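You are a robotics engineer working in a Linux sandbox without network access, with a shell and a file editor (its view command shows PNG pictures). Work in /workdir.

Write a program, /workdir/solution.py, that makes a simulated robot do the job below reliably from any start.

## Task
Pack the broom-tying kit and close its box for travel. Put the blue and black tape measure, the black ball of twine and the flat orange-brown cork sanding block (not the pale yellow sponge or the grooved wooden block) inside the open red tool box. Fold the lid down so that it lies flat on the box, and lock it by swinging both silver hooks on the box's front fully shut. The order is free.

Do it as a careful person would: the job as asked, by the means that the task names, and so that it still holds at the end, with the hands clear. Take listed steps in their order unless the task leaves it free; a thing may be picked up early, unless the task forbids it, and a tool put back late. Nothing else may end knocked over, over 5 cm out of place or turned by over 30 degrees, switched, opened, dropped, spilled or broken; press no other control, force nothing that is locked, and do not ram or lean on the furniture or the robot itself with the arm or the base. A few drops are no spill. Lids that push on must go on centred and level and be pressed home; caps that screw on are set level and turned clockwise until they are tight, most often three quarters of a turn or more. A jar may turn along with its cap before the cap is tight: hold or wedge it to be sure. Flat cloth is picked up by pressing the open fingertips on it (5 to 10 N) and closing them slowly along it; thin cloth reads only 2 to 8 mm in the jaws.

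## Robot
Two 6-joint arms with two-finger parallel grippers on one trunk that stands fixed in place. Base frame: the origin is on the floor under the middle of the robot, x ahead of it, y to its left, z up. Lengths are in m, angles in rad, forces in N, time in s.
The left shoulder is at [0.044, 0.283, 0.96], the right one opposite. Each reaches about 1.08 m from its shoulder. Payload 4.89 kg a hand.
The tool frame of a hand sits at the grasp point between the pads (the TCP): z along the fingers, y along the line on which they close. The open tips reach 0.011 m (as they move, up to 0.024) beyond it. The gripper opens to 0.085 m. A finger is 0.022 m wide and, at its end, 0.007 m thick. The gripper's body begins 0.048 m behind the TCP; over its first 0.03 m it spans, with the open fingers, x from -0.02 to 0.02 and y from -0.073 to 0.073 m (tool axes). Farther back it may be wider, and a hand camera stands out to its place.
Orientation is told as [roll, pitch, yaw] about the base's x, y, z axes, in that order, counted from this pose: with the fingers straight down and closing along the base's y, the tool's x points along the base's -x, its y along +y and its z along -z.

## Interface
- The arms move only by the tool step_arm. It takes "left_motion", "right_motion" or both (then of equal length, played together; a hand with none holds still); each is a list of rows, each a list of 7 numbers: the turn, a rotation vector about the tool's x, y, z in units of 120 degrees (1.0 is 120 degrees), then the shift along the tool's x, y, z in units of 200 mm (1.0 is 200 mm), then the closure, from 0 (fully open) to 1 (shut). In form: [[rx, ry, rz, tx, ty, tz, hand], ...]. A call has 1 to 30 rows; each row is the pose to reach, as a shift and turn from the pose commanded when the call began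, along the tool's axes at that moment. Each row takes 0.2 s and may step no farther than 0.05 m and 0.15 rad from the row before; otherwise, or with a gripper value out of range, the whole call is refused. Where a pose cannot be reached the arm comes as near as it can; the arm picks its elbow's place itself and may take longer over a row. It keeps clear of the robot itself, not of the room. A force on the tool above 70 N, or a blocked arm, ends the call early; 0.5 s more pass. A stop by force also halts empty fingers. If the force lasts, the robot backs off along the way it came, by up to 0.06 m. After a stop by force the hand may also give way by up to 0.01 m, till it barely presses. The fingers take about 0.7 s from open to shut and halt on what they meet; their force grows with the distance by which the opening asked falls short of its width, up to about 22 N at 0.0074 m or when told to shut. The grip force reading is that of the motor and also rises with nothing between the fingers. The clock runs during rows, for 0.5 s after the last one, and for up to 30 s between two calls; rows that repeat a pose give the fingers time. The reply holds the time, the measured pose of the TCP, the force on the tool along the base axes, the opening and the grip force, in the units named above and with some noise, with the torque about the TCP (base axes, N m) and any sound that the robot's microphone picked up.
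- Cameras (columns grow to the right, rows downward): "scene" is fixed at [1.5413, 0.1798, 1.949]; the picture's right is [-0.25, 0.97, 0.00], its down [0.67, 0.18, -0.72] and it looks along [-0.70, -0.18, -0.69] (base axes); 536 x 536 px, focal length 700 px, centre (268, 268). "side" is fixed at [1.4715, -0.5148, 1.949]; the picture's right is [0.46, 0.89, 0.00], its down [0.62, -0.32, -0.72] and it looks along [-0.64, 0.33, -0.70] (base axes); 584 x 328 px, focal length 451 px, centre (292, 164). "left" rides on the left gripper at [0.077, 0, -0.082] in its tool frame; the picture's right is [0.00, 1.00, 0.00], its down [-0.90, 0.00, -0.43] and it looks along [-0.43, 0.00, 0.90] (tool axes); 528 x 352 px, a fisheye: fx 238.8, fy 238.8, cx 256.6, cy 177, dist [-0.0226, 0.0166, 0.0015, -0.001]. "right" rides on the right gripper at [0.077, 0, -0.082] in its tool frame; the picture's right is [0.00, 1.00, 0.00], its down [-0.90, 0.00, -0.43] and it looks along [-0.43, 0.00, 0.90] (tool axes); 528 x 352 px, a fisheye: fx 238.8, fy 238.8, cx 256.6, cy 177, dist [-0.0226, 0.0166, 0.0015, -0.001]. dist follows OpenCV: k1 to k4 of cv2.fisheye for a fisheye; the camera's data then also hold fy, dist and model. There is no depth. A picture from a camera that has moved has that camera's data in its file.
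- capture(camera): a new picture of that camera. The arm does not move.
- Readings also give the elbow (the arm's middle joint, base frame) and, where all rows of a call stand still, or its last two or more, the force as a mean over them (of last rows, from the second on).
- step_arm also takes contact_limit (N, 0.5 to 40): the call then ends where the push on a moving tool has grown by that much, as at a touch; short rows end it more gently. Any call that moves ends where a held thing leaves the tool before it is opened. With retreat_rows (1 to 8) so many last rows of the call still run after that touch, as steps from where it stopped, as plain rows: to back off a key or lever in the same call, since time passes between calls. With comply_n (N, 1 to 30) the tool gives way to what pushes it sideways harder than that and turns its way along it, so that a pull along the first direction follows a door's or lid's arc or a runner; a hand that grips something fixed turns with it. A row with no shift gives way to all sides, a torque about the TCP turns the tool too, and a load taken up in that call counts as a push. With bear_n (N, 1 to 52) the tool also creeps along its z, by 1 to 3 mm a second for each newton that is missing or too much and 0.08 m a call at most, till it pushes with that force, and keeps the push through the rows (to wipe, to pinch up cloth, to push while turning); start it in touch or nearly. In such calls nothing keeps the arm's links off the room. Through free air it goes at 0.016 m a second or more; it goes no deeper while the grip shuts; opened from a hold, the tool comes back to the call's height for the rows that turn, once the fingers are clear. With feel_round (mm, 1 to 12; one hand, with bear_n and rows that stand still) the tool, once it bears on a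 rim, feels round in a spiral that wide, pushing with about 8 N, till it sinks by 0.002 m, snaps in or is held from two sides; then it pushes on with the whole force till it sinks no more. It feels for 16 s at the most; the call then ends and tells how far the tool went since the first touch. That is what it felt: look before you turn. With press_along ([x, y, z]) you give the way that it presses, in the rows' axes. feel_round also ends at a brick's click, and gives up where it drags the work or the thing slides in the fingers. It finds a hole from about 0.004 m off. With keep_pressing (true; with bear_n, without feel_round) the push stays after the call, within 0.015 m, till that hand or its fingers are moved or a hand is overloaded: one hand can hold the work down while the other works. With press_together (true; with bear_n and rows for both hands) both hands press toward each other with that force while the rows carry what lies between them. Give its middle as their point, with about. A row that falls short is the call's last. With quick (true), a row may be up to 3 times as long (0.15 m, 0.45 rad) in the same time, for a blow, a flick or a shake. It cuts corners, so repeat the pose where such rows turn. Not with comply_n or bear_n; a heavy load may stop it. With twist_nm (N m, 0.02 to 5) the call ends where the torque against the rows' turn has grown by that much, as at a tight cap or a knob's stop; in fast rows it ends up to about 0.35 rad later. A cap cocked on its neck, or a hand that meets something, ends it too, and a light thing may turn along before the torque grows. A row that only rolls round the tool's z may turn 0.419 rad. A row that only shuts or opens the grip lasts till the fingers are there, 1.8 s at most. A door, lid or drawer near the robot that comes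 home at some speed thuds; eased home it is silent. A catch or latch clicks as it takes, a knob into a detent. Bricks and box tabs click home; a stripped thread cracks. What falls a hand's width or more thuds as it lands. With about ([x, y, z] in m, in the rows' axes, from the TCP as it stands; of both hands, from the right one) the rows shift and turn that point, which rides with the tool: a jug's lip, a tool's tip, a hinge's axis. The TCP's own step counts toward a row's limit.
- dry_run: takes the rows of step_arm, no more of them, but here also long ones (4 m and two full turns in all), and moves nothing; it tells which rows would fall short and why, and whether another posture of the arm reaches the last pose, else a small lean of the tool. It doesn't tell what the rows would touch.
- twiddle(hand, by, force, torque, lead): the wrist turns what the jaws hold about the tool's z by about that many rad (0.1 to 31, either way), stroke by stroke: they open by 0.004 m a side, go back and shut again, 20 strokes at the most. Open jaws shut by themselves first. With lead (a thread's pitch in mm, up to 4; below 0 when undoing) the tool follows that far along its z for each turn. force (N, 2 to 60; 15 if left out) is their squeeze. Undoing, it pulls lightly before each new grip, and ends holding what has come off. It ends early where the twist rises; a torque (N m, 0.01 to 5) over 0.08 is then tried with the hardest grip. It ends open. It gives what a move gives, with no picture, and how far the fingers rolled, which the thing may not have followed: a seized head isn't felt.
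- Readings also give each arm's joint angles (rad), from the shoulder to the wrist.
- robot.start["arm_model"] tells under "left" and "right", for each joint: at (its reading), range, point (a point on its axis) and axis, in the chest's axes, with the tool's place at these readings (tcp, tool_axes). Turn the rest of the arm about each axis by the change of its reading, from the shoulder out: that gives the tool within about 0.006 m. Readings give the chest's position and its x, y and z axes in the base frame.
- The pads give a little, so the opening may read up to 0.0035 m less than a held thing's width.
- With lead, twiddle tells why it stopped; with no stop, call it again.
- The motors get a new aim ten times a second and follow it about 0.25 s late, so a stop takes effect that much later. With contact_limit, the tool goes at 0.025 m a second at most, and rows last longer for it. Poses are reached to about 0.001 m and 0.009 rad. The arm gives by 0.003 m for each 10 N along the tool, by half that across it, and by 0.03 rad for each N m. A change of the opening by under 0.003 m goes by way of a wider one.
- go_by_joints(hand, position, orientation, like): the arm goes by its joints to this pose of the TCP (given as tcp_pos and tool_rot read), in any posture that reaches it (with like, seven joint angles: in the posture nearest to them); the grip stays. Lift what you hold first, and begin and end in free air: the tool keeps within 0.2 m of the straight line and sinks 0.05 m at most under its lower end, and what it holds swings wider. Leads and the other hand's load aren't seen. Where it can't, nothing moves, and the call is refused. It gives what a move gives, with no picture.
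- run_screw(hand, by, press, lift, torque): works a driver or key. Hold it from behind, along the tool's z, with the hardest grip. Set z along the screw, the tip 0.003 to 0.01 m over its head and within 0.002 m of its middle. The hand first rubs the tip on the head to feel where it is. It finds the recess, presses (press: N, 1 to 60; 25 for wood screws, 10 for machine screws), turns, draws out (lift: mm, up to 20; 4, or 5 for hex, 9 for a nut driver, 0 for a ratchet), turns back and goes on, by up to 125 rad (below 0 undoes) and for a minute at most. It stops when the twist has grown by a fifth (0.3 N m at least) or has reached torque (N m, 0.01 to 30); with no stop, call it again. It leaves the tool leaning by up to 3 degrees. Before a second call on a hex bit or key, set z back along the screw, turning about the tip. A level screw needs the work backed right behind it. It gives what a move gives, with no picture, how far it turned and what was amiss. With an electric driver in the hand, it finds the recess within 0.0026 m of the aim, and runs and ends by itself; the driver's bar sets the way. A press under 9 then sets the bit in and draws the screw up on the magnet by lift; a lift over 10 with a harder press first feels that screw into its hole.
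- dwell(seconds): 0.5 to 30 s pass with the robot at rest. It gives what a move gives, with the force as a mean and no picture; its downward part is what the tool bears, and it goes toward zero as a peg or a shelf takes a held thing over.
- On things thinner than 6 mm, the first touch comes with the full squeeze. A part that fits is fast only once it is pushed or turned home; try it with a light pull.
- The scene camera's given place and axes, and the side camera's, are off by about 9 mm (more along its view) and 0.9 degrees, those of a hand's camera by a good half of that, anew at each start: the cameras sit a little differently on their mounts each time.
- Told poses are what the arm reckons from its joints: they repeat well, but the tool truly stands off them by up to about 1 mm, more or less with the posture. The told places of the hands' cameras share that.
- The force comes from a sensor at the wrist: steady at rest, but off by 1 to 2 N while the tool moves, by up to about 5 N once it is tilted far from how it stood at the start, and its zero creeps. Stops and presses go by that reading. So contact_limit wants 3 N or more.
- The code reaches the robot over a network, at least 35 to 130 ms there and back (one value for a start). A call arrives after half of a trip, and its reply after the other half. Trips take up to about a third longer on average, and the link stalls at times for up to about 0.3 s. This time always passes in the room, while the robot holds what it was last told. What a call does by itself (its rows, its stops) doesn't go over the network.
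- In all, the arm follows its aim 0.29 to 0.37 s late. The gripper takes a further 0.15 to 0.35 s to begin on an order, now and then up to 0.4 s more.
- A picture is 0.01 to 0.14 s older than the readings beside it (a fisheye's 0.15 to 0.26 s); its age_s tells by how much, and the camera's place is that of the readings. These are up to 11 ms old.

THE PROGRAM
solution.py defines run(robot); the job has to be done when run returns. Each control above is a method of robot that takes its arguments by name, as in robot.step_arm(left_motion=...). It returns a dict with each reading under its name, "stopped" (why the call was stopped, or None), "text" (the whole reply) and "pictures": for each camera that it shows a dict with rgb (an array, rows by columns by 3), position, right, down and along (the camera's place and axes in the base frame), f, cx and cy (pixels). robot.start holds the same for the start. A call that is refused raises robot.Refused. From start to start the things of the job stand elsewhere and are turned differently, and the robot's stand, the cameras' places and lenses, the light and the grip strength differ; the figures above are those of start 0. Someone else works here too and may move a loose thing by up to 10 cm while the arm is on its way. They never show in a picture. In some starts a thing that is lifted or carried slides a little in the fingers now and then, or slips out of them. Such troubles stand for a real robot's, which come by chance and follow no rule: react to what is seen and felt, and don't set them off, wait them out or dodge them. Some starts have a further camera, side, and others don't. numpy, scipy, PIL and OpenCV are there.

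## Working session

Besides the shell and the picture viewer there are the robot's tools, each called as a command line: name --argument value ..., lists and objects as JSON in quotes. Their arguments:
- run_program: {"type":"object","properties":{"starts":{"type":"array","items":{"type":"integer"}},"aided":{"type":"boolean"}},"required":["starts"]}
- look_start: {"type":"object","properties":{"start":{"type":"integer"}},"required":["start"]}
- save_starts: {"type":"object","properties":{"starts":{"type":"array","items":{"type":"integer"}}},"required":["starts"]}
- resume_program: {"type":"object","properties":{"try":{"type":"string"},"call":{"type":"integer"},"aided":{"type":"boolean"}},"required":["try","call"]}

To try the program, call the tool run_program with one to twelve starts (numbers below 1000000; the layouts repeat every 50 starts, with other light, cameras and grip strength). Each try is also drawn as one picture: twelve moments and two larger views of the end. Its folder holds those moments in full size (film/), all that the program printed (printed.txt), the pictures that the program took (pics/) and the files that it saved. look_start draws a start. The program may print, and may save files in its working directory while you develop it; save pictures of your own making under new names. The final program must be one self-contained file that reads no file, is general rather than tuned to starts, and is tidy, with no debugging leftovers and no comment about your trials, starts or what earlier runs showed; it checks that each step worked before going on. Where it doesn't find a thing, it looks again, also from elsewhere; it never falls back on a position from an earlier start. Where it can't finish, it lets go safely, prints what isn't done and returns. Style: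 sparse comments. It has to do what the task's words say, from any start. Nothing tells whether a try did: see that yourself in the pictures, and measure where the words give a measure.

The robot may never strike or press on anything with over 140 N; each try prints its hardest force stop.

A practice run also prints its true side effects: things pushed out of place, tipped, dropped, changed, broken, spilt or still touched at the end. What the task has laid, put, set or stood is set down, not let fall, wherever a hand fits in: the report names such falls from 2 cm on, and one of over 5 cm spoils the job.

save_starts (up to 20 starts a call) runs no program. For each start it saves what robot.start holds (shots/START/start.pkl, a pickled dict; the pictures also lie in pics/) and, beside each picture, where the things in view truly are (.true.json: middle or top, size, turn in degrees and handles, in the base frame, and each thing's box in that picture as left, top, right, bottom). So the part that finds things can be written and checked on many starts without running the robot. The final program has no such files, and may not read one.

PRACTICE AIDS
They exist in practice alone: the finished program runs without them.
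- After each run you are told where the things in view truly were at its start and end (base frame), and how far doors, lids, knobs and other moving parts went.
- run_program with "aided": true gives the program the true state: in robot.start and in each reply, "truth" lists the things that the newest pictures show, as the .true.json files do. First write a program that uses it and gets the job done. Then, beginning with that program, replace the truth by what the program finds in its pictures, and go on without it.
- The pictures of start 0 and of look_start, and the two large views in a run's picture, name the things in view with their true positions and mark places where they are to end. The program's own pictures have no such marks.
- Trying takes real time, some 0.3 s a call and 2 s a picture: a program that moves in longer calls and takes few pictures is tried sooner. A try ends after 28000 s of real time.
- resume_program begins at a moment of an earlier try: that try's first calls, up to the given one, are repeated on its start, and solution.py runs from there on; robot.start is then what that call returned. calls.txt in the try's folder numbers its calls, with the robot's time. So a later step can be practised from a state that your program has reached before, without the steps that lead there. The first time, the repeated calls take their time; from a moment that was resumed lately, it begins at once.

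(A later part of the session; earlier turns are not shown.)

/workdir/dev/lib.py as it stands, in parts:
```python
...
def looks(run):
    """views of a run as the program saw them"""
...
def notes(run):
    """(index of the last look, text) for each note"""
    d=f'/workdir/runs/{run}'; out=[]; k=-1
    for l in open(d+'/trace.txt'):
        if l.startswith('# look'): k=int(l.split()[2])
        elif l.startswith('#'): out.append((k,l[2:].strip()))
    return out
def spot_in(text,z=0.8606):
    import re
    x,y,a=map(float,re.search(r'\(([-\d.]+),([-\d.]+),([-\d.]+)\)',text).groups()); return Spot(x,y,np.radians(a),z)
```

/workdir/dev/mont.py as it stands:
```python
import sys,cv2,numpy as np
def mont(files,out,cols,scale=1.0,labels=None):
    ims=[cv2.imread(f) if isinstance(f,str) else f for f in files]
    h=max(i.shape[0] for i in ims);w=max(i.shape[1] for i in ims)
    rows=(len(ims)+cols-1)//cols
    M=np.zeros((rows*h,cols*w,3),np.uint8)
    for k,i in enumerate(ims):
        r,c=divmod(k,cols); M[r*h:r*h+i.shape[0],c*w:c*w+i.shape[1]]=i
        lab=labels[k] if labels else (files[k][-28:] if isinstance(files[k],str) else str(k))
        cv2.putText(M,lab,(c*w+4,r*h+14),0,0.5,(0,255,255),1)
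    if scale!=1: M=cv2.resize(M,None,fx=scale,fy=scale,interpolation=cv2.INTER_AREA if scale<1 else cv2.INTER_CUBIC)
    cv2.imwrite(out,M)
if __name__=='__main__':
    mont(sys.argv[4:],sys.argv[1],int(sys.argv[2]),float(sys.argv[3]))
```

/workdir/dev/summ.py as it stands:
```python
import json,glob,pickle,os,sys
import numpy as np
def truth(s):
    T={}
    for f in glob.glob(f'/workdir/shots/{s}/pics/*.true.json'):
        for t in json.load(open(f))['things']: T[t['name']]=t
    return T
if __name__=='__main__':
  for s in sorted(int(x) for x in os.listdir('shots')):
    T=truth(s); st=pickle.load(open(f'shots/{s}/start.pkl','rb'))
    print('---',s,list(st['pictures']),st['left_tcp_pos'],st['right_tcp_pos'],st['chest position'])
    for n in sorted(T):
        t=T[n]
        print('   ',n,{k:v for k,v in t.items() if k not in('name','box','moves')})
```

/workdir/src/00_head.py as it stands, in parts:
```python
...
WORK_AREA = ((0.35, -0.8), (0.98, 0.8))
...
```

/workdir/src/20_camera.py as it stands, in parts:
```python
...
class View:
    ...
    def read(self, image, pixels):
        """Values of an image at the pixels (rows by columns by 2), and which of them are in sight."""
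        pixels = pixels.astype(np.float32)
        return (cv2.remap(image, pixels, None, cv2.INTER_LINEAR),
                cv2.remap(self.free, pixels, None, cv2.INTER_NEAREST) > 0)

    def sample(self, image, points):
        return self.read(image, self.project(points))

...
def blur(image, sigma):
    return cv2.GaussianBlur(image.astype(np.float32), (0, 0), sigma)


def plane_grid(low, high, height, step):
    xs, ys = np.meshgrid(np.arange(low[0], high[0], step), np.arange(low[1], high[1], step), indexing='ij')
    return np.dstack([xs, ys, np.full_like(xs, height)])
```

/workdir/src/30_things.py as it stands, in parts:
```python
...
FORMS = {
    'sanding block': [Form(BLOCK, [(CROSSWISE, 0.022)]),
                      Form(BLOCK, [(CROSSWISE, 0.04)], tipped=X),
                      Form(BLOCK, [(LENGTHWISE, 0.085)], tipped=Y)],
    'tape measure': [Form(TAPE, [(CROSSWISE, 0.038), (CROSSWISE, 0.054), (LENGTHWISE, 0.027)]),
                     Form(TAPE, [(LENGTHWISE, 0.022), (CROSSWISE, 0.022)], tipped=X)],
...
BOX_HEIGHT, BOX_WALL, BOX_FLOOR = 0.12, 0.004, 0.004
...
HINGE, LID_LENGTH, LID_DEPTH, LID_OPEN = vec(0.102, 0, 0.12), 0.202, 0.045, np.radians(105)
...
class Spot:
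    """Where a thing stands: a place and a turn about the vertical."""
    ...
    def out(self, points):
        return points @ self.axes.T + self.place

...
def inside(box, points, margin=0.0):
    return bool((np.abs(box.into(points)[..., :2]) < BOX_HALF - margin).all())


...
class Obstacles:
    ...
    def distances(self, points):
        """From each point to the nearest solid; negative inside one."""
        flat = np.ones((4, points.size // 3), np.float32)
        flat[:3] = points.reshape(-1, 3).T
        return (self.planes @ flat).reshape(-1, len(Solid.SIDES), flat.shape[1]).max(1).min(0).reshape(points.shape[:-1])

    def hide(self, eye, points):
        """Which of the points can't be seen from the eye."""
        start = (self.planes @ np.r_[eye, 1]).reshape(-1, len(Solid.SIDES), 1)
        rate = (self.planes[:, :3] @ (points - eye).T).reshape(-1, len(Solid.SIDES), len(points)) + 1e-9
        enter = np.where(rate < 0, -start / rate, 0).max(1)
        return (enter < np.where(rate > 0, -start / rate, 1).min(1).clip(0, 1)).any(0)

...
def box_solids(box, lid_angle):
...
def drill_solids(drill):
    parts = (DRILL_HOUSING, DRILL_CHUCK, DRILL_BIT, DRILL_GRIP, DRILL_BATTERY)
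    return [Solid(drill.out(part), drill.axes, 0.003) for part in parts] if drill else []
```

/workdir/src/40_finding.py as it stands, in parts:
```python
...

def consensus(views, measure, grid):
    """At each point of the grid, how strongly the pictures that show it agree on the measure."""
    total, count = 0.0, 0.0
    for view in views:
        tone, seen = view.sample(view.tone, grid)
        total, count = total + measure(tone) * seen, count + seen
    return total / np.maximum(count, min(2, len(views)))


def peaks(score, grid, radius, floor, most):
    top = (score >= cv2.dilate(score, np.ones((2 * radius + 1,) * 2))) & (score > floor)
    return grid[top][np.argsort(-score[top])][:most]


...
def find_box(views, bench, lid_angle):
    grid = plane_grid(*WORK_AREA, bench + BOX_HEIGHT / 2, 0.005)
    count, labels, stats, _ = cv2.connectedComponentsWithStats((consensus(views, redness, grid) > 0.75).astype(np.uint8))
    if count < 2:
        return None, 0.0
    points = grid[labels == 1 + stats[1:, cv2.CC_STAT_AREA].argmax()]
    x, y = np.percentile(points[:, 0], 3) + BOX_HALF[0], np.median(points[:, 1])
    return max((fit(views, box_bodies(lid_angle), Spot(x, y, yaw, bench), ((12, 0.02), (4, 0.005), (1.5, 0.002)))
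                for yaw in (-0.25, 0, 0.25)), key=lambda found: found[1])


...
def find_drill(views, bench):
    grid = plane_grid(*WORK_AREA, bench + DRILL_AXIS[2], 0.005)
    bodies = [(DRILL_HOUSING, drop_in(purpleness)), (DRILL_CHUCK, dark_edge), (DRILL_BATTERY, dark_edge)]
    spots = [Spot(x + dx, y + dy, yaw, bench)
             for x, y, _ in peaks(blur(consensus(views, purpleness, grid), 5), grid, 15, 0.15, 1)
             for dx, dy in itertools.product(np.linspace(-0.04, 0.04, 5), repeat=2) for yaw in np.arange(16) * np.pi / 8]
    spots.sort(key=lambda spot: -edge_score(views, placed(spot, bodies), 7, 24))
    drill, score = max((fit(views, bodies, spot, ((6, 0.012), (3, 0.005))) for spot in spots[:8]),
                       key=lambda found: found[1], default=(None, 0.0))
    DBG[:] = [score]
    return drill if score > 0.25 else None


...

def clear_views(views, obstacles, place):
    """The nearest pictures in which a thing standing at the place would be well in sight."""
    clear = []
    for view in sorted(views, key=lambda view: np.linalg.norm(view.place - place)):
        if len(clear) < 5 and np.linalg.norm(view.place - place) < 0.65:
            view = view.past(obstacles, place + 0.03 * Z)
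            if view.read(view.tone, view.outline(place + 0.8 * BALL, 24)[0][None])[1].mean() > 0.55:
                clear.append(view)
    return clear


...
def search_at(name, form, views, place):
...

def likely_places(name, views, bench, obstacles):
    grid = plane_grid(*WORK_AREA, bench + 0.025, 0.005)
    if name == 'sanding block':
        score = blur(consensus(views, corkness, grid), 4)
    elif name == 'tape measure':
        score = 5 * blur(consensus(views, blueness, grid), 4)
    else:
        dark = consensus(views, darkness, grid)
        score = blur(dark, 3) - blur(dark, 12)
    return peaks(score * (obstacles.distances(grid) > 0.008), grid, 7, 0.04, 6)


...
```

run_program --starts '[16,17,18,20,22,23]'

```text
start 16: the program ran to its end; ended at 2006 s after 679 calls; force stops 0; side effects: none; picture: runs/013_start16/film.png
truly, at the start (base frame, m): tape measure middle [0.658, -0.165, 0.893], turned 41.0 degrees; tool box middle [0.652, 0.15, 0.922], turned -90.0 degrees; ball of twine middle [0.542, -0.446, 0.895], turned 125.0 degrees; sanding block middle [0.511, -0.278, 0.875], turned -27.0 degrees; tool box lid middle [0.814, 0.15, 1.07], turned to 105.0 degrees (shut 0.0, open 105.0); left tool box latch middle [0.542, 0.242, 0.955], turned to 60.0 degrees (shut 0.0, open 60.0); right tool box latch middle [0.542, 0.002, 0.955], turned to 60.0 degrees (shut 0.0, open 60.0); drill chuck middle [0.727, -0.281, 1.058], turned to 0.0 degrees (shut 0.0, open 360.0); drill trigger middle [0.717, -0.357, 1.015], slid to -0.0 (shut 0.0, open 0.008); drill direction switch middle [0.709, -0.379, 1.024], slid to 0.005 (shut -0.005, open 0.005); cordless drill middle [0.714, -0.38, 0.998], turned 82.0 degrees
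truly, at the end (base frame, m): tape measure middle [0.653, 0.183, 0.897], turned 88.0 degrees; tool box middle [0.652, 0.15, 0.922], turned -90.0 degrees; ball of twine middle [0.628, -0.449, 0.895], turned 123.0 degrees; sanding block middle [0.651, 0.051, 0.879], turned 1.0 degrees; tool box lid middle [0.814, 0.15, 1.07], turned to 105.0 degrees (shut 0.0, open 105.0); left tool box latch middle [0.542, 0.242, 0.955], turned to 60.0 degrees (shut 0.0, open 60.0); right tool box latch middle [0.542, 0.002, 0.955], turned to 60.0 degrees (shut 0.0, open 60.0); drill direction switch middle [0.709, -0.379, 1.024], slid to 0.005 (shut -0.005, open 0.005); cordless drill middle [0.714, -0.38, 0.998], turned 82.0 degrees
truly, parts that move: tool box lid turns from 0 (shut) to 105 (open) degrees: 105 at the start, 105 to 105 on the way, 105 at the end; left tool box latch turns from 0 (shut) to 60 (open) degrees: 60 at the start, 60 to 60 on the way, 60 at the end; right tool box latch turns from 0 (shut) to 60 (open) degrees: 60 at the start, 60 to 60 on the way, 60 at the end; drill chuck turns from 0 (shut) to 360 (open) degrees: 0 at the start, 0 to 0 on the way, 0 at the end; drill trigger slides from 0 (shut) to 8 (open) mm: -0 at the start, -0 to -0 on the way, -0 at the end; drill direction switch slides from -5 (shut) to 5 (open) mm: 5 at the start, 5 to 5 on the way, 5 at the end; drill battery release latch turns from 0 (shut) to 14 (open) degrees: -0 at the start, -0 to -0 on the way, -0 at the end
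Setback: the sanding block slipped out of the fingers
Setback: the tape measure slipped out of the fingers
Setback: the ball of twine is not where it was
Setback: the ball of twine is not where it was
Setback: not found: ball of twine
Setback: not found: ball of twine
Setback: not found: ball of twine
Setback: not found: ball of twine
Setback: not found: ball of twine
Setback: not found: ball of twine
Setback: not found: ball of twine
Setback: not found: ball of twine
Not done: the ball of twine is not in the box; the lid is not down; the right hook is not shut; the left hook is not shut

start 17: the program ran to its end; ended at 735 s after 254 calls; force stops 0; side effects: none; picture: runs/013_start17/film.png
truly, at the start (base frame, m): tape measure middle [0.493, -0.008, 0.893], turned 128.0 degrees; tool box middle [0.702, 0.15, 0.922], turned -90.0 degrees; ball of twine middle [0.574, -0.438, 0.895], turned 17.0 degrees; sanding block middle [0.539, -0.239, 0.875], turned 113.0 degrees; tool box lid middle [0.864, 0.15, 1.07], turned to 105.0 degrees (shut 0.0, open 105.0); left tool box latch middle [0.592, 0.242, 0.955], turned to 60.0 degrees (shut 0.0, open 60.0); right tool box latch middle [0.592, 0.002, 0.955], turned to 60.0 degrees (shut 0.0, open 60.0)
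truly, at the end (base frame, m): tape measure middle [0.65, 0.306, 0.897], turned -116.0 degrees; tool box middle [0.702, 0.15, 0.922], turned -90.0 degrees; ball of twine middle [0.69, 0.106, 0.899], turned 77.0 degrees; sanding block middle [0.708, 0.208, 0.879], turned 86.0 degrees; tool box lid middle [0.699, 0.15, 1.017], turned to -0.0 degrees (shut 0.0, open 105.0); left tool box latch middle [0.592, 0.265, 0.974], turned to 0.0 degrees (shut 0.0, open 60.0); right tool box latch middle [0.592, 0.025, 0.974], turned to 0.0 degrees (shut 0.0, open 60.0)
truly, parts that move: tool box lid turns from 0 (shut) to 105 (open) degrees: 105 at the start, -0 to 105 on the way, -0 at the end; left tool box latch turns from 0 (shut) to 60 (open) degrees: 60 at the start, -0 to 60 on the way, 0 at the end; right tool box latch turns from 0 (shut) to 60 (open) degrees: 60 at the start, -0 to 60 on the way, 0 at the end; drill direction switch slides from -5 (shut) to 5 (open) mm: 5 at the start, 5 to 5 on the way, 5 at the end; drill trigger slides from 0 (shut) to 8 (open) mm: -0 at the start, -0 to -0 on the way, -0 at the end; drill chuck turns from 0 (shut) to 360 (open) degrees: 0 at the start, 0 to 0 on the way, 0 at the end; drill battery release latch turns from 0 (shut) to 14 (open) degrees: -0 at the start, -0 to -0 on the way, -0 at the end
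Setback: the sanding block slipped out of the fingers
Setback: the tape measure slipped out of the fingers
Setback: the ball of twine is not where it was
Setback: the ball of twine slipped out of the fingers
Done: packed, closed and locked.

start 18: the program ran to its end; ended at 665 s after 239 calls; force stops 0; side effects: none; picture: runs/013_start18/film.png
truly, at the start (base frame, m): tape measure middle [0.625, -0.342, 0.893], turned -106.0 degrees; tool box middle [0.652, 0.1, 0.922], turned -90.0 degrees; ball of twine middle [0.491, -0.456, 0.895], turned 43.0 degrees; sanding block middle [0.505, -0.23, 0.875], turned -172.0 degrees; tool box lid middle [0.814, 0.1, 1.07], turned to 105.0 degrees (shut 0.0, open 105.0); left tool box latch middle [0.542, 0.192, 0.955], turned to 60.0 degrees (shut 0.0, open 60.0); right tool box latch middle [0.542, -0.048, 0.955], turned to 60.0 degrees (shut 0.0, open 60.0); drill chuck middle [0.727, -0.331, 1.058], turned to 0.0 degrees (shut 0.0, open 360.0); drill trigger middle [0.717, -0.407, 1.015], slid to -0.0 (shut 0.0, open 0.008); drill direction switch middle [0.709, -0.429, 1.024], slid to 0.005 (shut -0.005, open 0.005); cordless drill middle [0.714, -0.43, 0.998], turned 82.0 degrees
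truly, at the end (base frame, m): tape measure middle [0.654, 0.045, 0.897], turned -27.0 degrees; tool box middle [0.652, 0.1, 0.922], turned -90.0 degrees; ball of twine middle [0.65, -0.043, 0.899], turned -166.0 degrees; sanding block middle [0.651, 0.133, 0.879], turned -112.0 degrees; tool box lid middle [0.649, 0.1, 1.017], turned to -0.0 degrees (shut 0.0, open 105.0); left tool box latch middle [0.542, 0.215, 0.974], turned to 0.0 degrees (shut 0.0, open 60.0); right tool box latch middle [0.542, -0.025, 0.974], turned to 0.0 degrees (shut 0.0, open 60.0); drill direction switch middle [0.709, -0.429, 1.024], slid to 0.005 (shut -0.005, open 0.005); cordless drill middle [0.714, -0.43, 0.998], turned 82.0 degrees; drill trigger middle [0.717, -0.407, 1.015], slid to -0.0 (shut 0.0, open 0.008)
truly, parts that move: tool box lid turns from 0 (shut) to 105 (open) degrees: 105 at the start, -0 to 105 on the way, -0 at the end; left tool box latch turns from 0 (shut) to 60 (open) degrees: 60 at the start, -0 to 60 on the way, 0 at the end; right tool box latch turns from 0 (shut) to 60 (open) degrees: 60 at the start, 0 to 60 on the way, 0 at the end; drill chuck turns from 0 (shut) to 360 (open) degrees: 0 at the start, 0 to 0 on the way, 0 at the end; drill trigger slides from 0 (shut) to 8 (open) mm: -0 at the start, -0 to -0 on the way, -0 at the end; drill direction switch slides from -5 (shut) to 5 (open) mm: 5 at the start, 5 to 5 on the way, 5 at the end; drill battery release latch turns from 0 (shut) to 14 (open) degrees: -0 at the start, -0 to -0 on the way, -0 at the end
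Setback: the tape measure slipped out of the fingers
Setback: the sanding block slipped out of the fingers
Setback: the ball of twine slipped out of the fingers
Done: packed, closed and locked.

start 20: the program ran to its end; ended at 821 s after 277 calls; force stops 0; side effects: none; picture: runs/013_start20/film.png
truly, at the start (base frame, m): tape measure middle [0.522, -0.237, 0.893], turned 70.0 degrees; tool box middle [0.752, 0.15, 0.922], turned -90.0 degrees; ball of twine middle [0.579, -0.445, 0.895], turned -83.0 degrees; sanding block middle [0.564, -0.008, 0.875], turned -169.0 degrees; tool box lid middle [0.914, 0.15, 1.07], turned to 105.0 degrees (shut 0.0, open 105.0); left tool box latch middle [0.642, 0.242, 0.955], turned to 60.0 degrees (shut 0.0, open 60.0); right tool box latch middle [0.642, 0.002, 0.955], turned to 60.0 degrees (shut 0.0, open 60.0)
truly, at the end (base frame, m): tape measure middle [0.752, 0.108, 0.897], turned 180.0 degrees; tool box middle [0.752, 0.15, 0.922], turned -90.0 degrees; ball of twine middle [0.712, 0.055, 0.901], turned 69.0 degrees; sanding block middle [0.751, 0.21, 0.879], turned -90.0 degrees; tool box lid middle [0.749, 0.15, 1.017], turned to -0.0 degrees (shut 0.0, open 105.0); left tool box latch middle [0.642, 0.265, 0.974], turned to -0.0 degrees (shut 0.0, open 60.0); right tool box latch middle [0.642, 0.025, 0.974], turned to 0.0 degrees (shut 0.0, open 60.0)
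truly, parts that move: tool box lid turns from 0 (shut) to 105 (open) degrees: 105 at the start, -0 to 105 on the way, -0 at the end; left tool box latch turns from 0 (shut) to 60 (open) degrees: 60 at the start, 0 to 60 on the way, -0 at the end; right tool box latch turns from 0 (shut) to 60 (open) degrees: 60 at the start, -0 to 60 on the way, 0 at the end; drill direction switch slides from -5 (shut) to 5 (open) mm: 5 at the start, 5 to 5 on the way, 5 at the end; drill chuck turns from 0 (shut) to 360 (open) degrees: 0 at the start, 0 to 0 on the way, 0 at the end; drill trigger slides from 0 (shut) to 8 (open) mm: -0 at the start, -0 to -0 on the way, -0 at the end; drill battery release latch turns from 0 (shut) to 14 (open) degrees: -0 at the start, -0 to -0 on the way, -0 at the end; broom head bristles turns from 0 (shut) to 28 (open) degrees: 0.1 at the start, 0.1 to 0.1 on the way, 0.1 at the end
Setback: the tape measure slipped out of the fingers
Setback: the tape measure is not where it was
Setback: the ball of twine slipped out of the fingers
Done: packed, closed and locked.

start 22: the program ran to its end; ended at 549 s after 189 calls; force stops 0; side effects: none; picture: runs/013_start22/film.png
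truly, at the start (base frame, m): tape measure middle [0.49, -0.332, 0.893], turned -49.0 degrees; tool box middle [0.698, 0.213, 0.922], turned -91.0 degrees; ball of twine middle [0.577, -0.488, 0.895], turned 148.0 degrees; sanding block middle [0.49, 0.048, 0.875], turned -50.0 degrees; tool box lid middle [0.86, 0.209, 1.07], turned to 105.0 degrees (shut 0.0, open 105.0); left tool box latch middle [0.591, 0.307, 0.955], turned to 60.0 degrees (shut 0.0, open 60.0); right tool box latch middle [0.585, 0.067, 0.955], turned to 60.0 degrees (shut 0.0, open 60.0); drill chuck middle [0.727, -0.281, 1.058], turned to 0.0 degrees (shut 0.0, open 360.0)
truly, at the end (base frame, m): tape measure middle [0.698, 0.086, 0.897], turned 91.0 degrees; tool box middle [0.698, 0.214, 0.922], turned -92.0 degrees; ball of twine middle [0.745, 0.211, 0.901], turned -86.0 degrees; sanding block middle [0.701, 0.316, 0.879], turned 89.0 degrees; tool box lid middle [0.696, 0.214, 1.017], turned to -0.0 degrees (shut 0.0, open 105.0); left tool box latch middle [0.592, 0.332, 0.974], turned to 0.0 degrees (shut 0.0, open 60.0); right tool box latch middle [0.585, 0.092, 0.974], turned to 0.0 degrees (shut 0.0, open 60.0); drill direction switch middle [0.709, -0.379, 1.024], slid to 0.005 (shut -0.005, open 0.005); cordless drill middle [0.714, -0.38, 0.998], turned 82.0 degrees
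truly, parts that move: tool box lid turns from 0 (shut) to 105 (open) degrees: 105 at the start, -0 to 105 on the way, -0 at the end; left tool box latch turns from 0 (shut) to 60 (open) degrees: 60 at the start, 0 to 60 on the way, 0 at the end; right tool box latch turns from 0 (shut) to 60 (open) degrees: 60 at the start, -0 to 60 on the way, 0 at the end; drill chuck turns from 0 (shut) to 360 (open) degrees: 0 at the start, 0 to 0 on the way, 0 at the end; drill direction switch slides from -5 (shut) to 5 (open) mm: 5 at the start, 5 to 5 on the way, 5 at the end; drill trigger slides from 0 (shut) to 8 (open) mm: -0 at the start, -0 to -0 on the way, -0 at the end; drill battery release latch turns from 0 (shut) to 14 (open) degrees: -0 at the start, -0 to -0 on the way, -0 at the end; broom head bristles turns from 0 (shut) to 28 (open) degrees: 0.1 at the start, 0.1 to 0.1 on the way, 0.1 at the end
Setback: the tape measure slipped out of the fingers
Setback: the ball of twine slipped out of the fingers
Done: packed, closed and locked.

start 23: the program ran to its end; ended at 701 s after 238 calls; force stops 0; side effects: none; picture: runs/013_start23/film.png
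truly, at the start (base frame, m): tape measure middle [0.853, -0.162, 0.893], turned 17.0 degrees; tool box middle [0.752, 0.1, 0.922], turned -90.0 degrees; ball of twine middle [0.678, -0.431, 0.895], turned 94.0 degrees; sanding block middle [0.551, -0.06, 0.875], turned 93.0 degrees; tool box lid middle [0.914, 0.1, 1.07], turned to 105.0 degrees (shut 0.0, open 105.0); left tool box latch middle [0.642, 0.192, 0.955], turned to 60.0 degrees (shut 0.0, open 60.0); right tool box latch middle [0.642, -0.048, 0.955], turned to 60.0 degrees (shut 0.0, open 60.0)
truly, at the end (base frame, m): tape measure middle [0.767, -0.062, 0.897], turned 36.0 degrees; tool box middle [0.752, 0.1, 0.922], turned -90.0 degrees; ball of twine middle [0.75, 0.228, 0.899], turned -45.0 degrees; sanding block middle [0.748, 0.096, 0.879], turned -86.0 degrees; tool box lid middle [0.749, 0.1, 1.017], turned to -0.0 degrees (shut 0.0, open 105.0); left tool box latch middle [0.642, 0.215, 0.974], turned to 0.0 degrees (shut 0.0, open 60.0); right tool box latch middle [0.642, -0.025, 0.974], turned to 0.0 degrees (shut 0.0, open 60.0)
truly, parts that move: tool box lid turns from 0 (shut) to 105 (open) degrees: 105 at the start, -0 to 105 on the way, -0 at the end; left tool box latch turns from 0 (shut) to 60 (open) degrees: 60 at the start, -0 to 60 on the way, 0 at the end; right tool box latch turns from 0 (shut) to 60 (open) degrees: 60 at the start, -0 to 60 on the way, 0 at the end; drill chuck turns from 0 (shut) to 360 (open) degrees: 0 at the start, 0 to 0 on the way, 0 at the end; drill trigger slides from 0 (shut) to 8 (open) mm: -0 at the start, -0 to -0 on the way, -0 at the end; drill direction switch slides from -5 (shut) to 5 (open) mm: 5 at the start, 5 to 5 on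 the way, 5 at the end; drill battery release latch turns from 0 (shut) to 14 (open) degrees: -0 at the start, -0 to -0 on the way, -0 at the end; broom head bristles turns from 0 (shut) to 28 (open) degrees: 0.1 at the start, 0.1 to 0.1 on the way, 0.1 at the end
Setback: the tape measure slipped out of the fingers
Setback: the sanding block slipped out of the fingers
Setback: the ball of twine slipped out of the fingers
Done: packed, closed and locked.
```

```bash
cd /workdir/dev; export OMP_NUM_THREADS=1 OPENBLAS_NUM_THREADS=1; python - <<'EOF'
from lib import *
N=notes('013_start16')
for k,t in N:
    if 'ball' in t or t.startswith(('DROP','drill')): print(k,t[:150])
    if k>150: break
EOF
```

```text
9 drill (0.7151,-0.3780,81.5) [np.float64(0.45018202792010237)]
9 found ball/f0 (0.5410,-0.4441,0.0) s=0.64 | next ball/f0 (0.7097,-0.8278,0.0) s=0.24
11 DROPPED sanding block [-0.05, -0.2301, 0.179]
21 drill (0.7142,-0.3823,82.2) [np.float64(0.454252371080208)]
24 found ball/f0 (0.5409,-0.4443,0.0) s=0.64 | next ball/f0 (0.8326,0.6984,0.0) s=0.38
26 DROPPED tape measure [0.0008, 0.0488, 0.108]
36 drill (0.7146,-0.3781,82.6) [np.float64(0.4548633496216665)]
39 found ball/f0 (0.5410,-0.4444,0.0) s=0.64 | next ball/f0 (0.8323,0.6994,0.0) s=0.39
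43 plan ball of twine right 0.6254 0.07467 0.085 21 0.07577
44 check ball/f0 (0.5234,-0.4421,0.0) s=0.13 0.01771
44 SETBACK the ball of twine is not where it was
54 drill (0.7146,-0.3786,82.6) [np.float64(0.4487856097869679)]
57 found ball/f0 (0.6270,-0.4467,0.0) s=0.56 | next ball/f0 (0.8308,0.6995,0.0) s=0.39
57 plan ball of twine right 0.6516 0.07467 0.085 -21 0.03394
58 check ball/f0 (0.6187,-0.4592,0.0) s=0.45 0.01502
58 SETBACK the ball of twine is not where it was
68 drill (0.7143,-0.3820,82.4) [np.float64(0.4452685905791821)]
71 found ball/f0 (0.6270,-0.4465,0.0) s=0.57 | next ball/f0 (0.5317,0.2787,0.0) s=0.27
80 drill (0.7139,-0.3817,82.6) [np.float64(0.4658887210308305)]
83 found ball/f0 (0.6268,-0.4470,0.0) s=0.56 | next ball/f0 (0.8328,0.6985,0.0) s=0.40
83 SETBACK not found: ball of twine
93 drill (0.7141,-0.3819,81.8) [np.float64(0.445604185426892)]
96 found ball/f0 (0.6264,-0.4467,0.0) s=0.56 | next ball/f0 (0.7101,-0.8286,0.0) s=0.25
105 drill (0.7141,-0.3805,82.7) [np.float64(0.4619185650934938)]
108 found ball/f0 (0.6259,-0.4472,0.0) s=0.55 | next ball/f0 (0.8320,0.6995,0.0) s=0.39
108 SETBACK not found: ball of twine
118 drill (0.7141,-0.3817,82.2) [np.float64(0.44849039970829707)]
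121 found ball/f0 (0.6258,-0.4465,0.0) s=0.56 | next ball/f0 (0.7098,-0.8282,0.0) s=0.25
130 drill (0.7141,-0.3818,82.7) [np.float64(0.4656880547112836)]
133 found ball/f0 (0.6262,-0.4473,0.0) s=0.55 | next ball/f0 (0.8325,0.6995,0.0) s=0.40
133 SETBACK not found: ball of twine
143 drill (0.7149,-0.3780,82.5) [np.float64(0.4524648906763329)]
146 found ball/f0 (0.6260,-0.4466,0.0) s=0.56 | next ball/f0 (0.9781,-0.6970,0.0) s=0.24
```

```bash
cd /workdir/dev; export OMP_NUM_THREADS=1 OPENBLAS_NUM_THREADS=1; python - <<'EOF'
from lib import *
for r in (17,18,20,22,23):
    print('==',r)
    for k,t in notes(f'013_start{r}'):
        if t.startswith(('DROP','SETB','check','joint','placed','set down')) or (t.startswith('found') and float(t.split('s=')[1][:4])<0.6): print(k,t[:130])
EOF
```

```text
== 17
10 check sand/f0 (0.5380,-0.2405,112.8) s=0.69 0.0006432
10 joint sand/f0 (0.5377,-0.2401,112.4) s=0.76 0.0004337
11 check sand/f0 (0.5391,-0.2407,114.1) s=0.64 0.001671
11 DROPPED sanding block [0.0046, 0.0266, 0.1236]
11 SETBACK the sanding block slipped out of the fingers
25 check tape/f0 (0.4915,-0.0086,128.2) s=0.69 0.000986
25 joint tape/f0 (0.4917,-0.0086,128.5) s=0.70 0.001713
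26 check tape/f0 (0.4906,-0.0089,132.3) s=0.58 0.00189
26 DROPPED tape measure [-0.0412, 0.1374, 0.1817]
26 SETBACK the tape measure slipped out of the fingers
40 check ball/f0 (0.5921,-0.4685,0.0) s=0.10 0.03605
40 SETBACK the ball of twine is not where it was
54 check ball/f0 (0.5249,-0.5224,0.0) s=0.65 0.0007864
54 joint ball/f0 (0.5255,-0.5222,0.0) s=0.67 0.0002472
55 check ball/f0 (0.5235,-0.5231,0.0) s=0.50 0.002406
55 DROPPED ball of twine [-0.0064, -0.1678, 0.1904]
55 SETBACK the ball of twine slipped out of the fingers
71 found tape/f0 (0.6483,0.3094,55.3) s=0.51 | next
71 found ball/f0 (0.6912,0.1068,0.0) s=0.59 | next ball/f0 (0.4196,0.1030,0.0) s=0.35
== 18
10 check tape/f0 (0.6245,-0.3416,74.9) s=0.56 0.001819
10 joint tape/f0 (0.6249,-0.3427,75.7) s=0.67 0.000942
11 check tape/f0 (0.6248,-0.3421,75.3) s=0.64 0.001191
11 DROPPED tape measure [-0.0097, -0.0558, 0.1265]
11 SETBACK the tape measure slipped out of the fingers
24 found tape/f0 (0.6543,0.0446,156.6) s=0.48 | next
25 check sand/f0 (0.5052,-0.2305,7.9) s=0.70 0.0002482
25 joint sand/f0 (0.5050,-0.2306,7.5) s=0.76 0
26 check sand/f0 (0.5056,-0.2281,10.1) s=0.64 0.002494
26 DROPPED sanding block [0.0093, -0.0611, 0.1772]
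26 SETBACK the sanding block slipped out of the fingers
39 found tape/f0 (0.6517,0.0434,157.7) s=0.50 | next
40 check ball/f0 (0.4923,-0.4546,0.0) s=0.65 0.002385
40 joint ball/f0 (0.4906,-0.4554,0.0) s=0.70 0.001346
41 check ball/f0 (0.4898,-0.4558,0.0) s=0.51 0.001587
41 DROPPED ball of twine [-0.0091, -0.2216, 0.1899]
41 SETBACK the ball of twine slipped out of the fingers
54 found tape/f0 (0.6519,0.0462,152.1) s=0.50 | next
55 check ball/f0 (0.6170,-0.3315,0.0) s=0.61 0.001307
55 joint ball/f0 (0.6177,-0.3310,0.0) s=0.66 0.0005912
56 check ball/f0 (0.6173,-0.3344,0.0) s=0.50 0.003994
57 set down [-0.0001, -0.0006, 0.0006]
58 placed ball/f0 (0.6504,-0.0407,-104.9) s=0.00 ball/f0 (0.6507,-0.0432,0.0) s=0.73
61 found tape/f0 (0.6507,0.0429,-20.1) s=0.27 | next
== 20
10 check sand/f0 (0.5651,-0.0081,11.2) s=0.73 0.001377
10 joint sand/f0 (0.5641,-0.0081,11.1) s=0.77 0.001097
11 check sand/f0 (0.5659,-0.0092,9.0) s=0.68 0.002432
12 set down [-0.0002, 0.0004, -0.0004]
13 placed sand/f0 (0.7510,0.2105,89.8) s=0.00 sand/f0 (0.7500,0.2112,90.1) s=0.71
14 check tape/f0 (0.5219,-0.2366,71.1) s=0.67 0.0007619
14 joint tape/f0 (0.5218,-0.2370,71.8) s=0.63 0.0005143
15 check tape/f0 (0.5250,-0.2385,62.2) s=0.57 0.003201
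15 DROPPED tape measure [0.0171, -0.2315, 0.1919]
15 SETBACK the tape measure slipped out of the fingers
29 check tape/f0 (0.7399,-0.0752,177.9) s=0.63 0.002444
29 joint tape/f0 (0.7401,-0.0733,177.4) s=0.75 0.001023
30 check tape/f0 (0.7406,-0.0729,178.0) s=-0.00 0
30 SETBACK the tape measure is not where it was
44 check tape/f0 (0.7401,-0.0750,177.7) s=0.67 0.002734
44 joint tape/f0 (0.7406,-0.0730,180.8) s=0.73 0.002701
45 check tape/f0 (0.7414,-0.0726,178.1) s=-0.00 0
46 set down [0.0001, -0.0003, -0.0002]
47 placed tape/f0 (0.7509,0.1100,-180.0) s=0.00 tape/f0 (0.7510,0.1062,-178.8) s=0.66
48 check ball/f0 (0.5788,-0.4453,0.0) s=0.60 0.001916
48 joint ball/f0 (0.5775,-0.4453,0.0) s=0.67 0.0006683
49 check ball/f0 (0.5783,-0.4439,0.0) s=0.47 0.00186
49 DROPPED ball of twine [-0.0023, -0.1365, 0.1695]
49 SETBACK the ball of twine slipped out of the fingers
62 found tape/f0 (0.7494,0.1097,-0.7) s=0.52 | next tape/f0 (0.9636,0.6687,135.8) s=0.01
62 found ball/f0 (0.8058,-0.8374,0.0) s=0.28 | next ball/f0 (0.8261,-0.5169,0.0) s=0.22
74 found tape/f0 (0.7503,0.1108,0.1) s=0.46 | next tape/f0 (0.9395,0.7088,145.8) s=0.03
74 found ball/f1 (0.7129,0.0572,163.4) s=0.57 | next ball/f0 (0.8075,-0.8396,0.0) s=0.48
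77 found tape/f0 (0.7488,0.1093,-0.4) s=0.50 | next tape/f0 (0.6200,0.4599,68.6) s=0.00
77 found ball/f0 (0.4563,0.1042,0.0) s=0.34 | next ball/f0 (0.3220,0.0578,0.0) s=0.19
== 22
10 check sand/f0 (0.4903,0.0492,130.8) s=0.69 0.000361
10 joint sand/f0 (0.4901,0.0493,130.6) s=0.75 0.0003608
11 check sand/f0 (0.4918,0.0476,131.5) s=0.64 0.00247
12 set down [0.0007, -0.0, 0.0]
13 placed sand/f0 (0.6995,0.3143,-91.2) s=0.00 sand/f0 (0.6995,0.3167,-91.3) s=0.70
14 check tape/f0 (0.4891,-0.3352,128.8) s=0.57 0.001939
14 joint tape/f0 (0.4908,-0.3344,130.6) s=0.70 0.0002438
15 check tape/f0 (0.4892,-0.3344,132.9) s=0.63 0.00161
15 DROPPED tape measure [0.0045, -0.1304, 0.1748]
15 SETBACK the tape measure slipped out of the fingers
28 found tape/f0 (0.7000,0.0840,98.8) s=0.57 | next
29 check ball/f0 (0.5789,-0.4869,0.0) s=0.62 0.002674
29 joint ball/f0 (0.5779,-0.4888,0.0) s=0.65 0.0006748
30 check ball/f0 (0.5735,-0.4954,0.0) s=0.45 0.007401
30 DROPPED ball of twine [-0.0219, -0.1245, 0.1879]
30 SETBACK the ball of twine slipped out of the fingers
== 23
9 found ball/f0 (0.6756,-0.4304,0.0) s=0.59 | next ball/f0 (0.8272,-0.5635,0.0) s=0.24
10 check tape/f0 (0.8570,-0.1630,15.2) s=0.64 0.00261
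10 joint tape/f0 (0.8553,-0.1628,15.1) s=0.74 0.002592
11 check tape/f0 (0.8559,-0.1615,18.9) s=0.66 0.001465
11 DROPPED tape measure [0.0069, -0.1369, 0.1586]
11 SETBACK the tape measure slipped out of the fingers
24 found tape/f0 (0.7663,-0.0641,32.9) s=0.53 | next tape/f0 (0.7349,0.6434,90.0) s=0.01
25 check sand/f0 (0.5515,-0.0611,93.1) s=0.70 0.001171
25 joint sand/f0 (0.5508,-0.0605,92.9) s=0.76 0.0002831
26 check sand/f0 (0.5493,-0.0607,95.3) s=0.64 0.001427
26 DROPPED sanding block [0.0048, -0.1733, 0.1798]
26 SETBACK the sanding block slipped out of the fingers
39 found tape/f0 (0.7691,-0.0623,33.2) s=0.56 | next tape/f0 (0.9368,0.6621,138.5) s=0.01
40 check ball/f0 (0.6755,-0.4318,0.0) s=0.61 0.0009824
40 joint ball/f0 (0.6758,-0.4315,0.0) s=0.61 0.0005533
41 check ball/f0 (0.6750,-0.4345,0.0) s=0.59 0.003646
41 DROPPED ball of twine [-0.0003, -0.2052, 0.184]
41 SETBACK the ball of twine slipped out of the fingers
54 found tape/f0 (0.7688,-0.0619,32.3) s=0.54 | next tape/f0 (0.9565,0.6275,132.7) s=0.01
55 check ball/f0 (0.7063,-0.3057,0.0) s=0.69 0.002508
55 joint ball/f0 (0.7048,-0.3051,0.0) s=0.73 0.0009501
56 check ball/f0 (0.7064,-0.3053,0.0) s=0.55 0.002466
57 set down [-0.0001, 0.0005, 0.0049]
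58 placed ball/f0 (0.7486,0.2202,-164.6) s=0.00 ball/f0 (0.7494,0.2269,0.0) s=0.66
61 found tape/f0 (0.7664,-0.0634,30.8) s=0.48 | next tape/f0 (0.6167,0.4088,69.1) s=0.00
```

```bash
cd /workdir; python - <<'EOF'
p='src/40_finding.py'; s=open(p).read()
a=s.index("def consensus("); b=s.index("def peaks(")
s=s[:a]+'''def from_above(views, grid, obstacles=None):
    """For each picture, its tones at the points of a level grid and which of these points it shows."""
    layers = [view.sample(view.tone, grid) for view in views]
    if obstacles:
        coarse = grid[::2, ::2]
        for view, (_, seen) in zip(views, layers):
            hidden = obstacles.hide(view.place, coarse.reshape(-1, 3)).reshape(coarse.shape[:2])
            seen &= ~hidden.repeat(2, 0).repeat(2, 1)[:grid.shape[0], :grid.shape[1]]
    return layers


def consensus(layers, measure):
    """At each point of the grid, how strongly the pictures that show it agree on the measure."""
    return sum(measure(tone) * seen for tone, seen in layers) / np.maximum(sum(seen for _, seen in layers), 2)


'''+s[b:]
s=s.replace("""    count, labels, stats, _ = cv2.connectedComponentsWithStats((consensus(views, redness, grid) > 0.75).astype(np.uint8))
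""","""    red = consensus(from_above(views, grid), redness) > 0.75
    count, labels, stats, _ = cv2.connectedComponentsWithStats(red.astype(np.uint8))
""")
s=s.replace("""    spots = [Spot(x + dx, y + dy, yaw, bench)
             for x, y, _ in peaks(blur(consensus(views, purpleness, grid), 5), grid, 15, 0.15, 1)
""","""    purple = blur(consensus(from_above(views, grid), purpleness), 5)
    spots = [Spot(x + dx, y + dy, yaw, bench) for x, y, _ in peaks(purple, grid, 15, 0.15, 1)
""")
s=s.replace("def clear_views(views, obstacles, place):","def clear_views(views, obstacles, place, share=0.55):").replace(".mean() > 0.55:",".mean() > share:")
a=s.index("def likely_places(")
s=s[:a]+'''def likely_places(views, bench, obstacles):
    """For each thing, the places where the pictures agree on its colour."""
    grid = plane_grid(*WORK_AREA, bench + 0.025, 0.005)
    layers, free = from_above(views, grid, obstacles), obstacles.distances(grid) > 0.008
    cork, blue, dark = (consensus(layers, measure) for measure in (corkness, blueness, darkness))
    scores = {'sanding block': blur(cork, 4), 'tape measure': 5 * blur(blue, 4),
              'ball of twine': blur(dark, 3) - blur(dark, 12)}
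    return {name: peaks(score * free, grid, 7, 0.04, 7) for name, score in scores.items()}


def sightings(name, places, views, box, obstacles):
    """The named thing as it might stand at each of the places, on the bench or in the box."""
    found = []
    for place in places:
        place[2] = box.place[2] + BOX_FLOOR * inside(box, place)
        clear = clear_views(views, obstacles, place)
        found += [search_at(name, form, clear, place) for form in FORMS[name] if clear]
    return [thing for thing in found if obstacles.distances(thing.centre) > 0.005]
'''
open(p,'w').write(s)
EOF
cd dev; cat > t22.py <<'EOF'
# replay of recorded surveys: rank of the likely place of each truly found thing, old and new way
from lib import *
import re
NM={'tape':'tape measure','sand':'sanding block','ball':'ball of twine'}
def old_places(views,bench,obstacles):
    grid = plane_grid(*WORK_AREA, bench + 0.025, 0.005)
    layers, free = from_above(views, grid), obstacles.distances(grid) > 0.008
    cork, blue, dark = (consensus(layers, measure) for measure in (corkness, blueness, darkness))
    scores = {'sanding block': blur(cork, 4), 'tape measure': 5 * blur(blue, 4), 'ball of twine': blur(dark, 3) - blur(dark, 12)}
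    return {name: peaks(score * free, grid, 7, 0.04, 20) for name, score in scores.items()}
def surveys(run):
    N=notes(run); out=[]; start=0; box=drill=None; prev=''
    for i,(k,t) in enumerate(N):
        if t.startswith('box ('): box=spot_in(t)
        if t.startswith('drill ('): drill=spot_in(t)
        if t.startswith('SETBACK') or t.startswith('placed') or (t.startswith('check') and prev.startswith('set down')): start=k+1
        if t.startswith('found') and not prev.startswith('found'):
            out.append((start,k,box,drill,[x for _,x in N[i:i+3]]))
        prev=t
    return out
if __name__=='__main__':
  for run in sys.argv[1:]:
    V=looks(run); S=surveys(run)
    for n,(a,b,box,drill,F) in enumerate(S[:6]):
        ob=Obstacles(box_solids(box,LID_OPEN)+drill_solids(drill)); vs=V[a:b+1]; t=time.time()
        new=likely_places(vs,0.8606,ob); t=time.time()-t; old=old_places(vs,0.8606,ob); o=[]
        for j,name in enumerate(FORMS):
            # reference: this survey's finding if good, else the nearest survey's good finding
            ref=[s[4][j] for s in [S[n]]+S[n+1:]+S[:n][::-1] if '/f' in s[4][j].split('|')[0] and float(s[4][j].split('s=')[1][:4])>0.49]
            p=spot_in(ref[0]).place
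            r=[next((f'{i}({np.linalg.norm((q-p)[:2])*1000:.0f})' for i,q in enumerate(P[name]) if np.linalg.norm((q-p)[:2])<0.035),'--') for P in (old,new)]
            o.append(f"{name[:4]}{'*' if inside(box,p) else ' '}{r[0]}>{r[1]}")
        print(run,a,b,*o,round(t,1),flush=True)
EOF
export OMP_NUM_THREADS=1 OPENBLAS_NUM_THREADS=1; (python t22.py 013_start16 013_start17 013_start18 012_start9 012_start11 012_start19 > a.txt &  python t22.py 013_start20 013_start22 013_start23 011_start9 012_start5 012_start6 > b.txt; wait); cat a.txt b.txt
```

```text
013_start16 0 9 sand 0(2)>0(2) tape 0(12)>0(12) ball 0(12)>0(12) 1.0
013_start16 12 24 sand 0(3)>0(3) tape 0(5)>0(5) ball 0(12)>0(12) 1.3
013_start16 27 39 sand 0(3)>0(3) tape*0(16)>0(16) ball 0(12)>0(12) 1.1
013_start16 45 57 sand*1(15)>0(9) tape*0(16)>0(16) ball 0(12)>0(12) 1.2
013_start16 59 71 sand*1(15)>0(9) tape*0(16)>0(16) ball 0(12)>0(12) 1.0
013_start16 59 83 sand*1(14)>0(9) tape*0(19)>0(19) ball 0(12)>0(12) 2.0
013_start17 0 9 sand 0(6)>0(6) tape 0(2)>0(2) ball 0(12)>0(12) 0.6
013_start17 12 24 sand*0(4)>0(4) tape 0(4)>0(4) ball 0(15)>0(15) 0.8
013_start17 27 39 sand*0(4)>0(4) tape*0(5)>0(1) ball 0(15)>0(15) 0.8
013_start17 41 53 sand*0(4)>0(4) tape*0(3)>0(2) ball 0(16)>0(16) 0.8
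013_start17 56 68 sand*0(17)>0(17) tape*0(5)>0(1) ball*1(16)>2(9) 0.9
013_start17 56 71 sand*0(17)>0(17) tape*0(5)>0(5) ball*1(16)>2(9) 1.2
013_start18 0 9 sand 0(1)>0(1) tape 0(9)>0(9) ball 0(13)>0(13) 0.7
013_start18 12 24 sand 0(1)>0(1) tape*0(22)>0(22) ball 0(12)>0(12) 0.7
013_start18 27 39 sand*0(16)>0(9) tape*0(22)>0(18) ball 0(13)>0(13) 0.7
013_start18 42 54 sand*0(16)>0(9) tape*0(20)>0(20) ball 0(14)>0(14) 0.8
013_start18 59 61 sand*0(15)>0(8) tape*-->-- ball*0(19)>0(16) 0.2
012_start9 0 9 sand 0(1)>0(1) tape 0(9)>0(9) ball 0(12)>0(12) 0.5
012_start9 13 25 sand 0(1)>0(1) tape 0(8)>0(8) ball 0(12)>0(12) 0.8
012_start9 37 49 sand*0(3)>0(3) tape*0(11)>0(11) ball 0(14)>0(14) 1.0
012_start9 54 56 sand*0(8)>0(3) tape*0(14)>0(9) ball*0(17)>0(14) 0.2
012_start11 0 9 sand 0(5)>0(5) tape 0(4)>0(4) ball 0(11)>0(11) 0.6
012_start11 20 32 sand*0(8)>0(8) tape*0(8)>0(8) ball*0(13)>0(4) 0.8
012_start11 20 35 sand*0(7)>0(7) tape*0(9)>0(9) ball*0(15)>0(4) 1.0
012_start19 0 9 sand 0(6)>0(6) tape 0(12)>0(11) ball 0(13)>0(13) 0.6
012_start19 24 26 sand*0(8)>0(4) tape -->-- ball*0(15)>0(10) 0.2
013_start20 0 9 sand 0(4)>0(4) tape 0(15)>0(15) ball 0(12)>0(12) 1.0
013_start20 16 28 sand*0(7)>0(2) tape 0(5)>0(5) ball 0(15)>1(15) 1.2
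013_start20 31 43 sand*0(7)>0(2) tape 0(4)>0(4) ball 0(16)>1(16) 1.1
013_start20 50 62 sand*0(12)>0(10) tape*0(12)>0(7) ball*-->1(13) 1.1
013_start20 50 74 sand*0(12)>0(10) tape*0(8)>0(8) ball*3(25)>0(8) 1.8
013_start20 50 77 sand*0(12)>0(5) tape*0(8)>0(4) ball*4(25)>0(13) 1.9
013_start22 0 9 sand 0(1)>0(1) tape 0(9)>0(9) ball 0(13)>0(13) 0.8
013_start22 16 28 sand*0(4)>0(4) tape*0(12)>0(12) ball 0(13)>0(13) 1.1
013_start22 31 43 sand*0(5)>0(5) tape*0(12)>0(12) ball*0(11)>0(12) 1.1
013_start22 31 46 sand*0(6)>0(6) tape*0(12)>0(12) ball*0(12)>0(7) 1.5
013_start23 0 9 sand 0(1)>0(1) tape 0(7)>0(7) ball 0(17)>1(12) 0.8
013_start23 12 24 sand 0(1)>0(1) tape*0(21)>0(21) ball 0(15)>0(15) 1.1
013_start23 27 39 sand*0(7)>0(3) tape*0(17)>0(17) ball 0(15)>0(15) 0.9
013_start23 42 54 sand*0(7)>0(3) tape*0(18)>0(13) ball 0(15)>0(15) 0.9
013_start23 59 61 sand*0(11)>0(4) tape*0(11)>0(11) ball*1(19)>0(12) 0.2
011_start9 0 9 sand 0(1)>0(1) tape 0(9)>0(9) ball 0(12)>0(12) 0.6
011_start9 12 24 sand 0(1)>0(1) tape 0(2)>0(2) ball 0(15)>0(15) 0.7
011_start9 33 45 sand 0(1)>0(1) tape*0(9)>0(9) ball 0(15)>0(15) 0.8
011_start9 53 65 sand*0(11)>0(6) tape*0(9)>0(9) ball 0(6)>0(6) 0.8
011_start9 68 80 sand*0(11)>0(6) tape*0(9)>0(9) ball 9(30)>-- 0.9
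011_start9 68 92 sand*0(10)>0(5) tape*0(9)>0(9) ball 8(30)>-- 1.7
012_start5 0 9 sand 0(8)>0(3) tape 0(8)>0(8) ball 0(17)>0(17) 0.6
012_start5 23 25 sand*0(27)>0(2) tape*0(2)>0(3) ball*2(17)>1(15) 0.2
012_start6 0 9 sand 0(3)>0(3) tape 0(3)>0(3) ball 1(15)>2(15) 0.5
012_start6 22 24 sand*0(9)>0(4) tape*0(2)>0(6) ball*1(17)>1(16) 0.2
```

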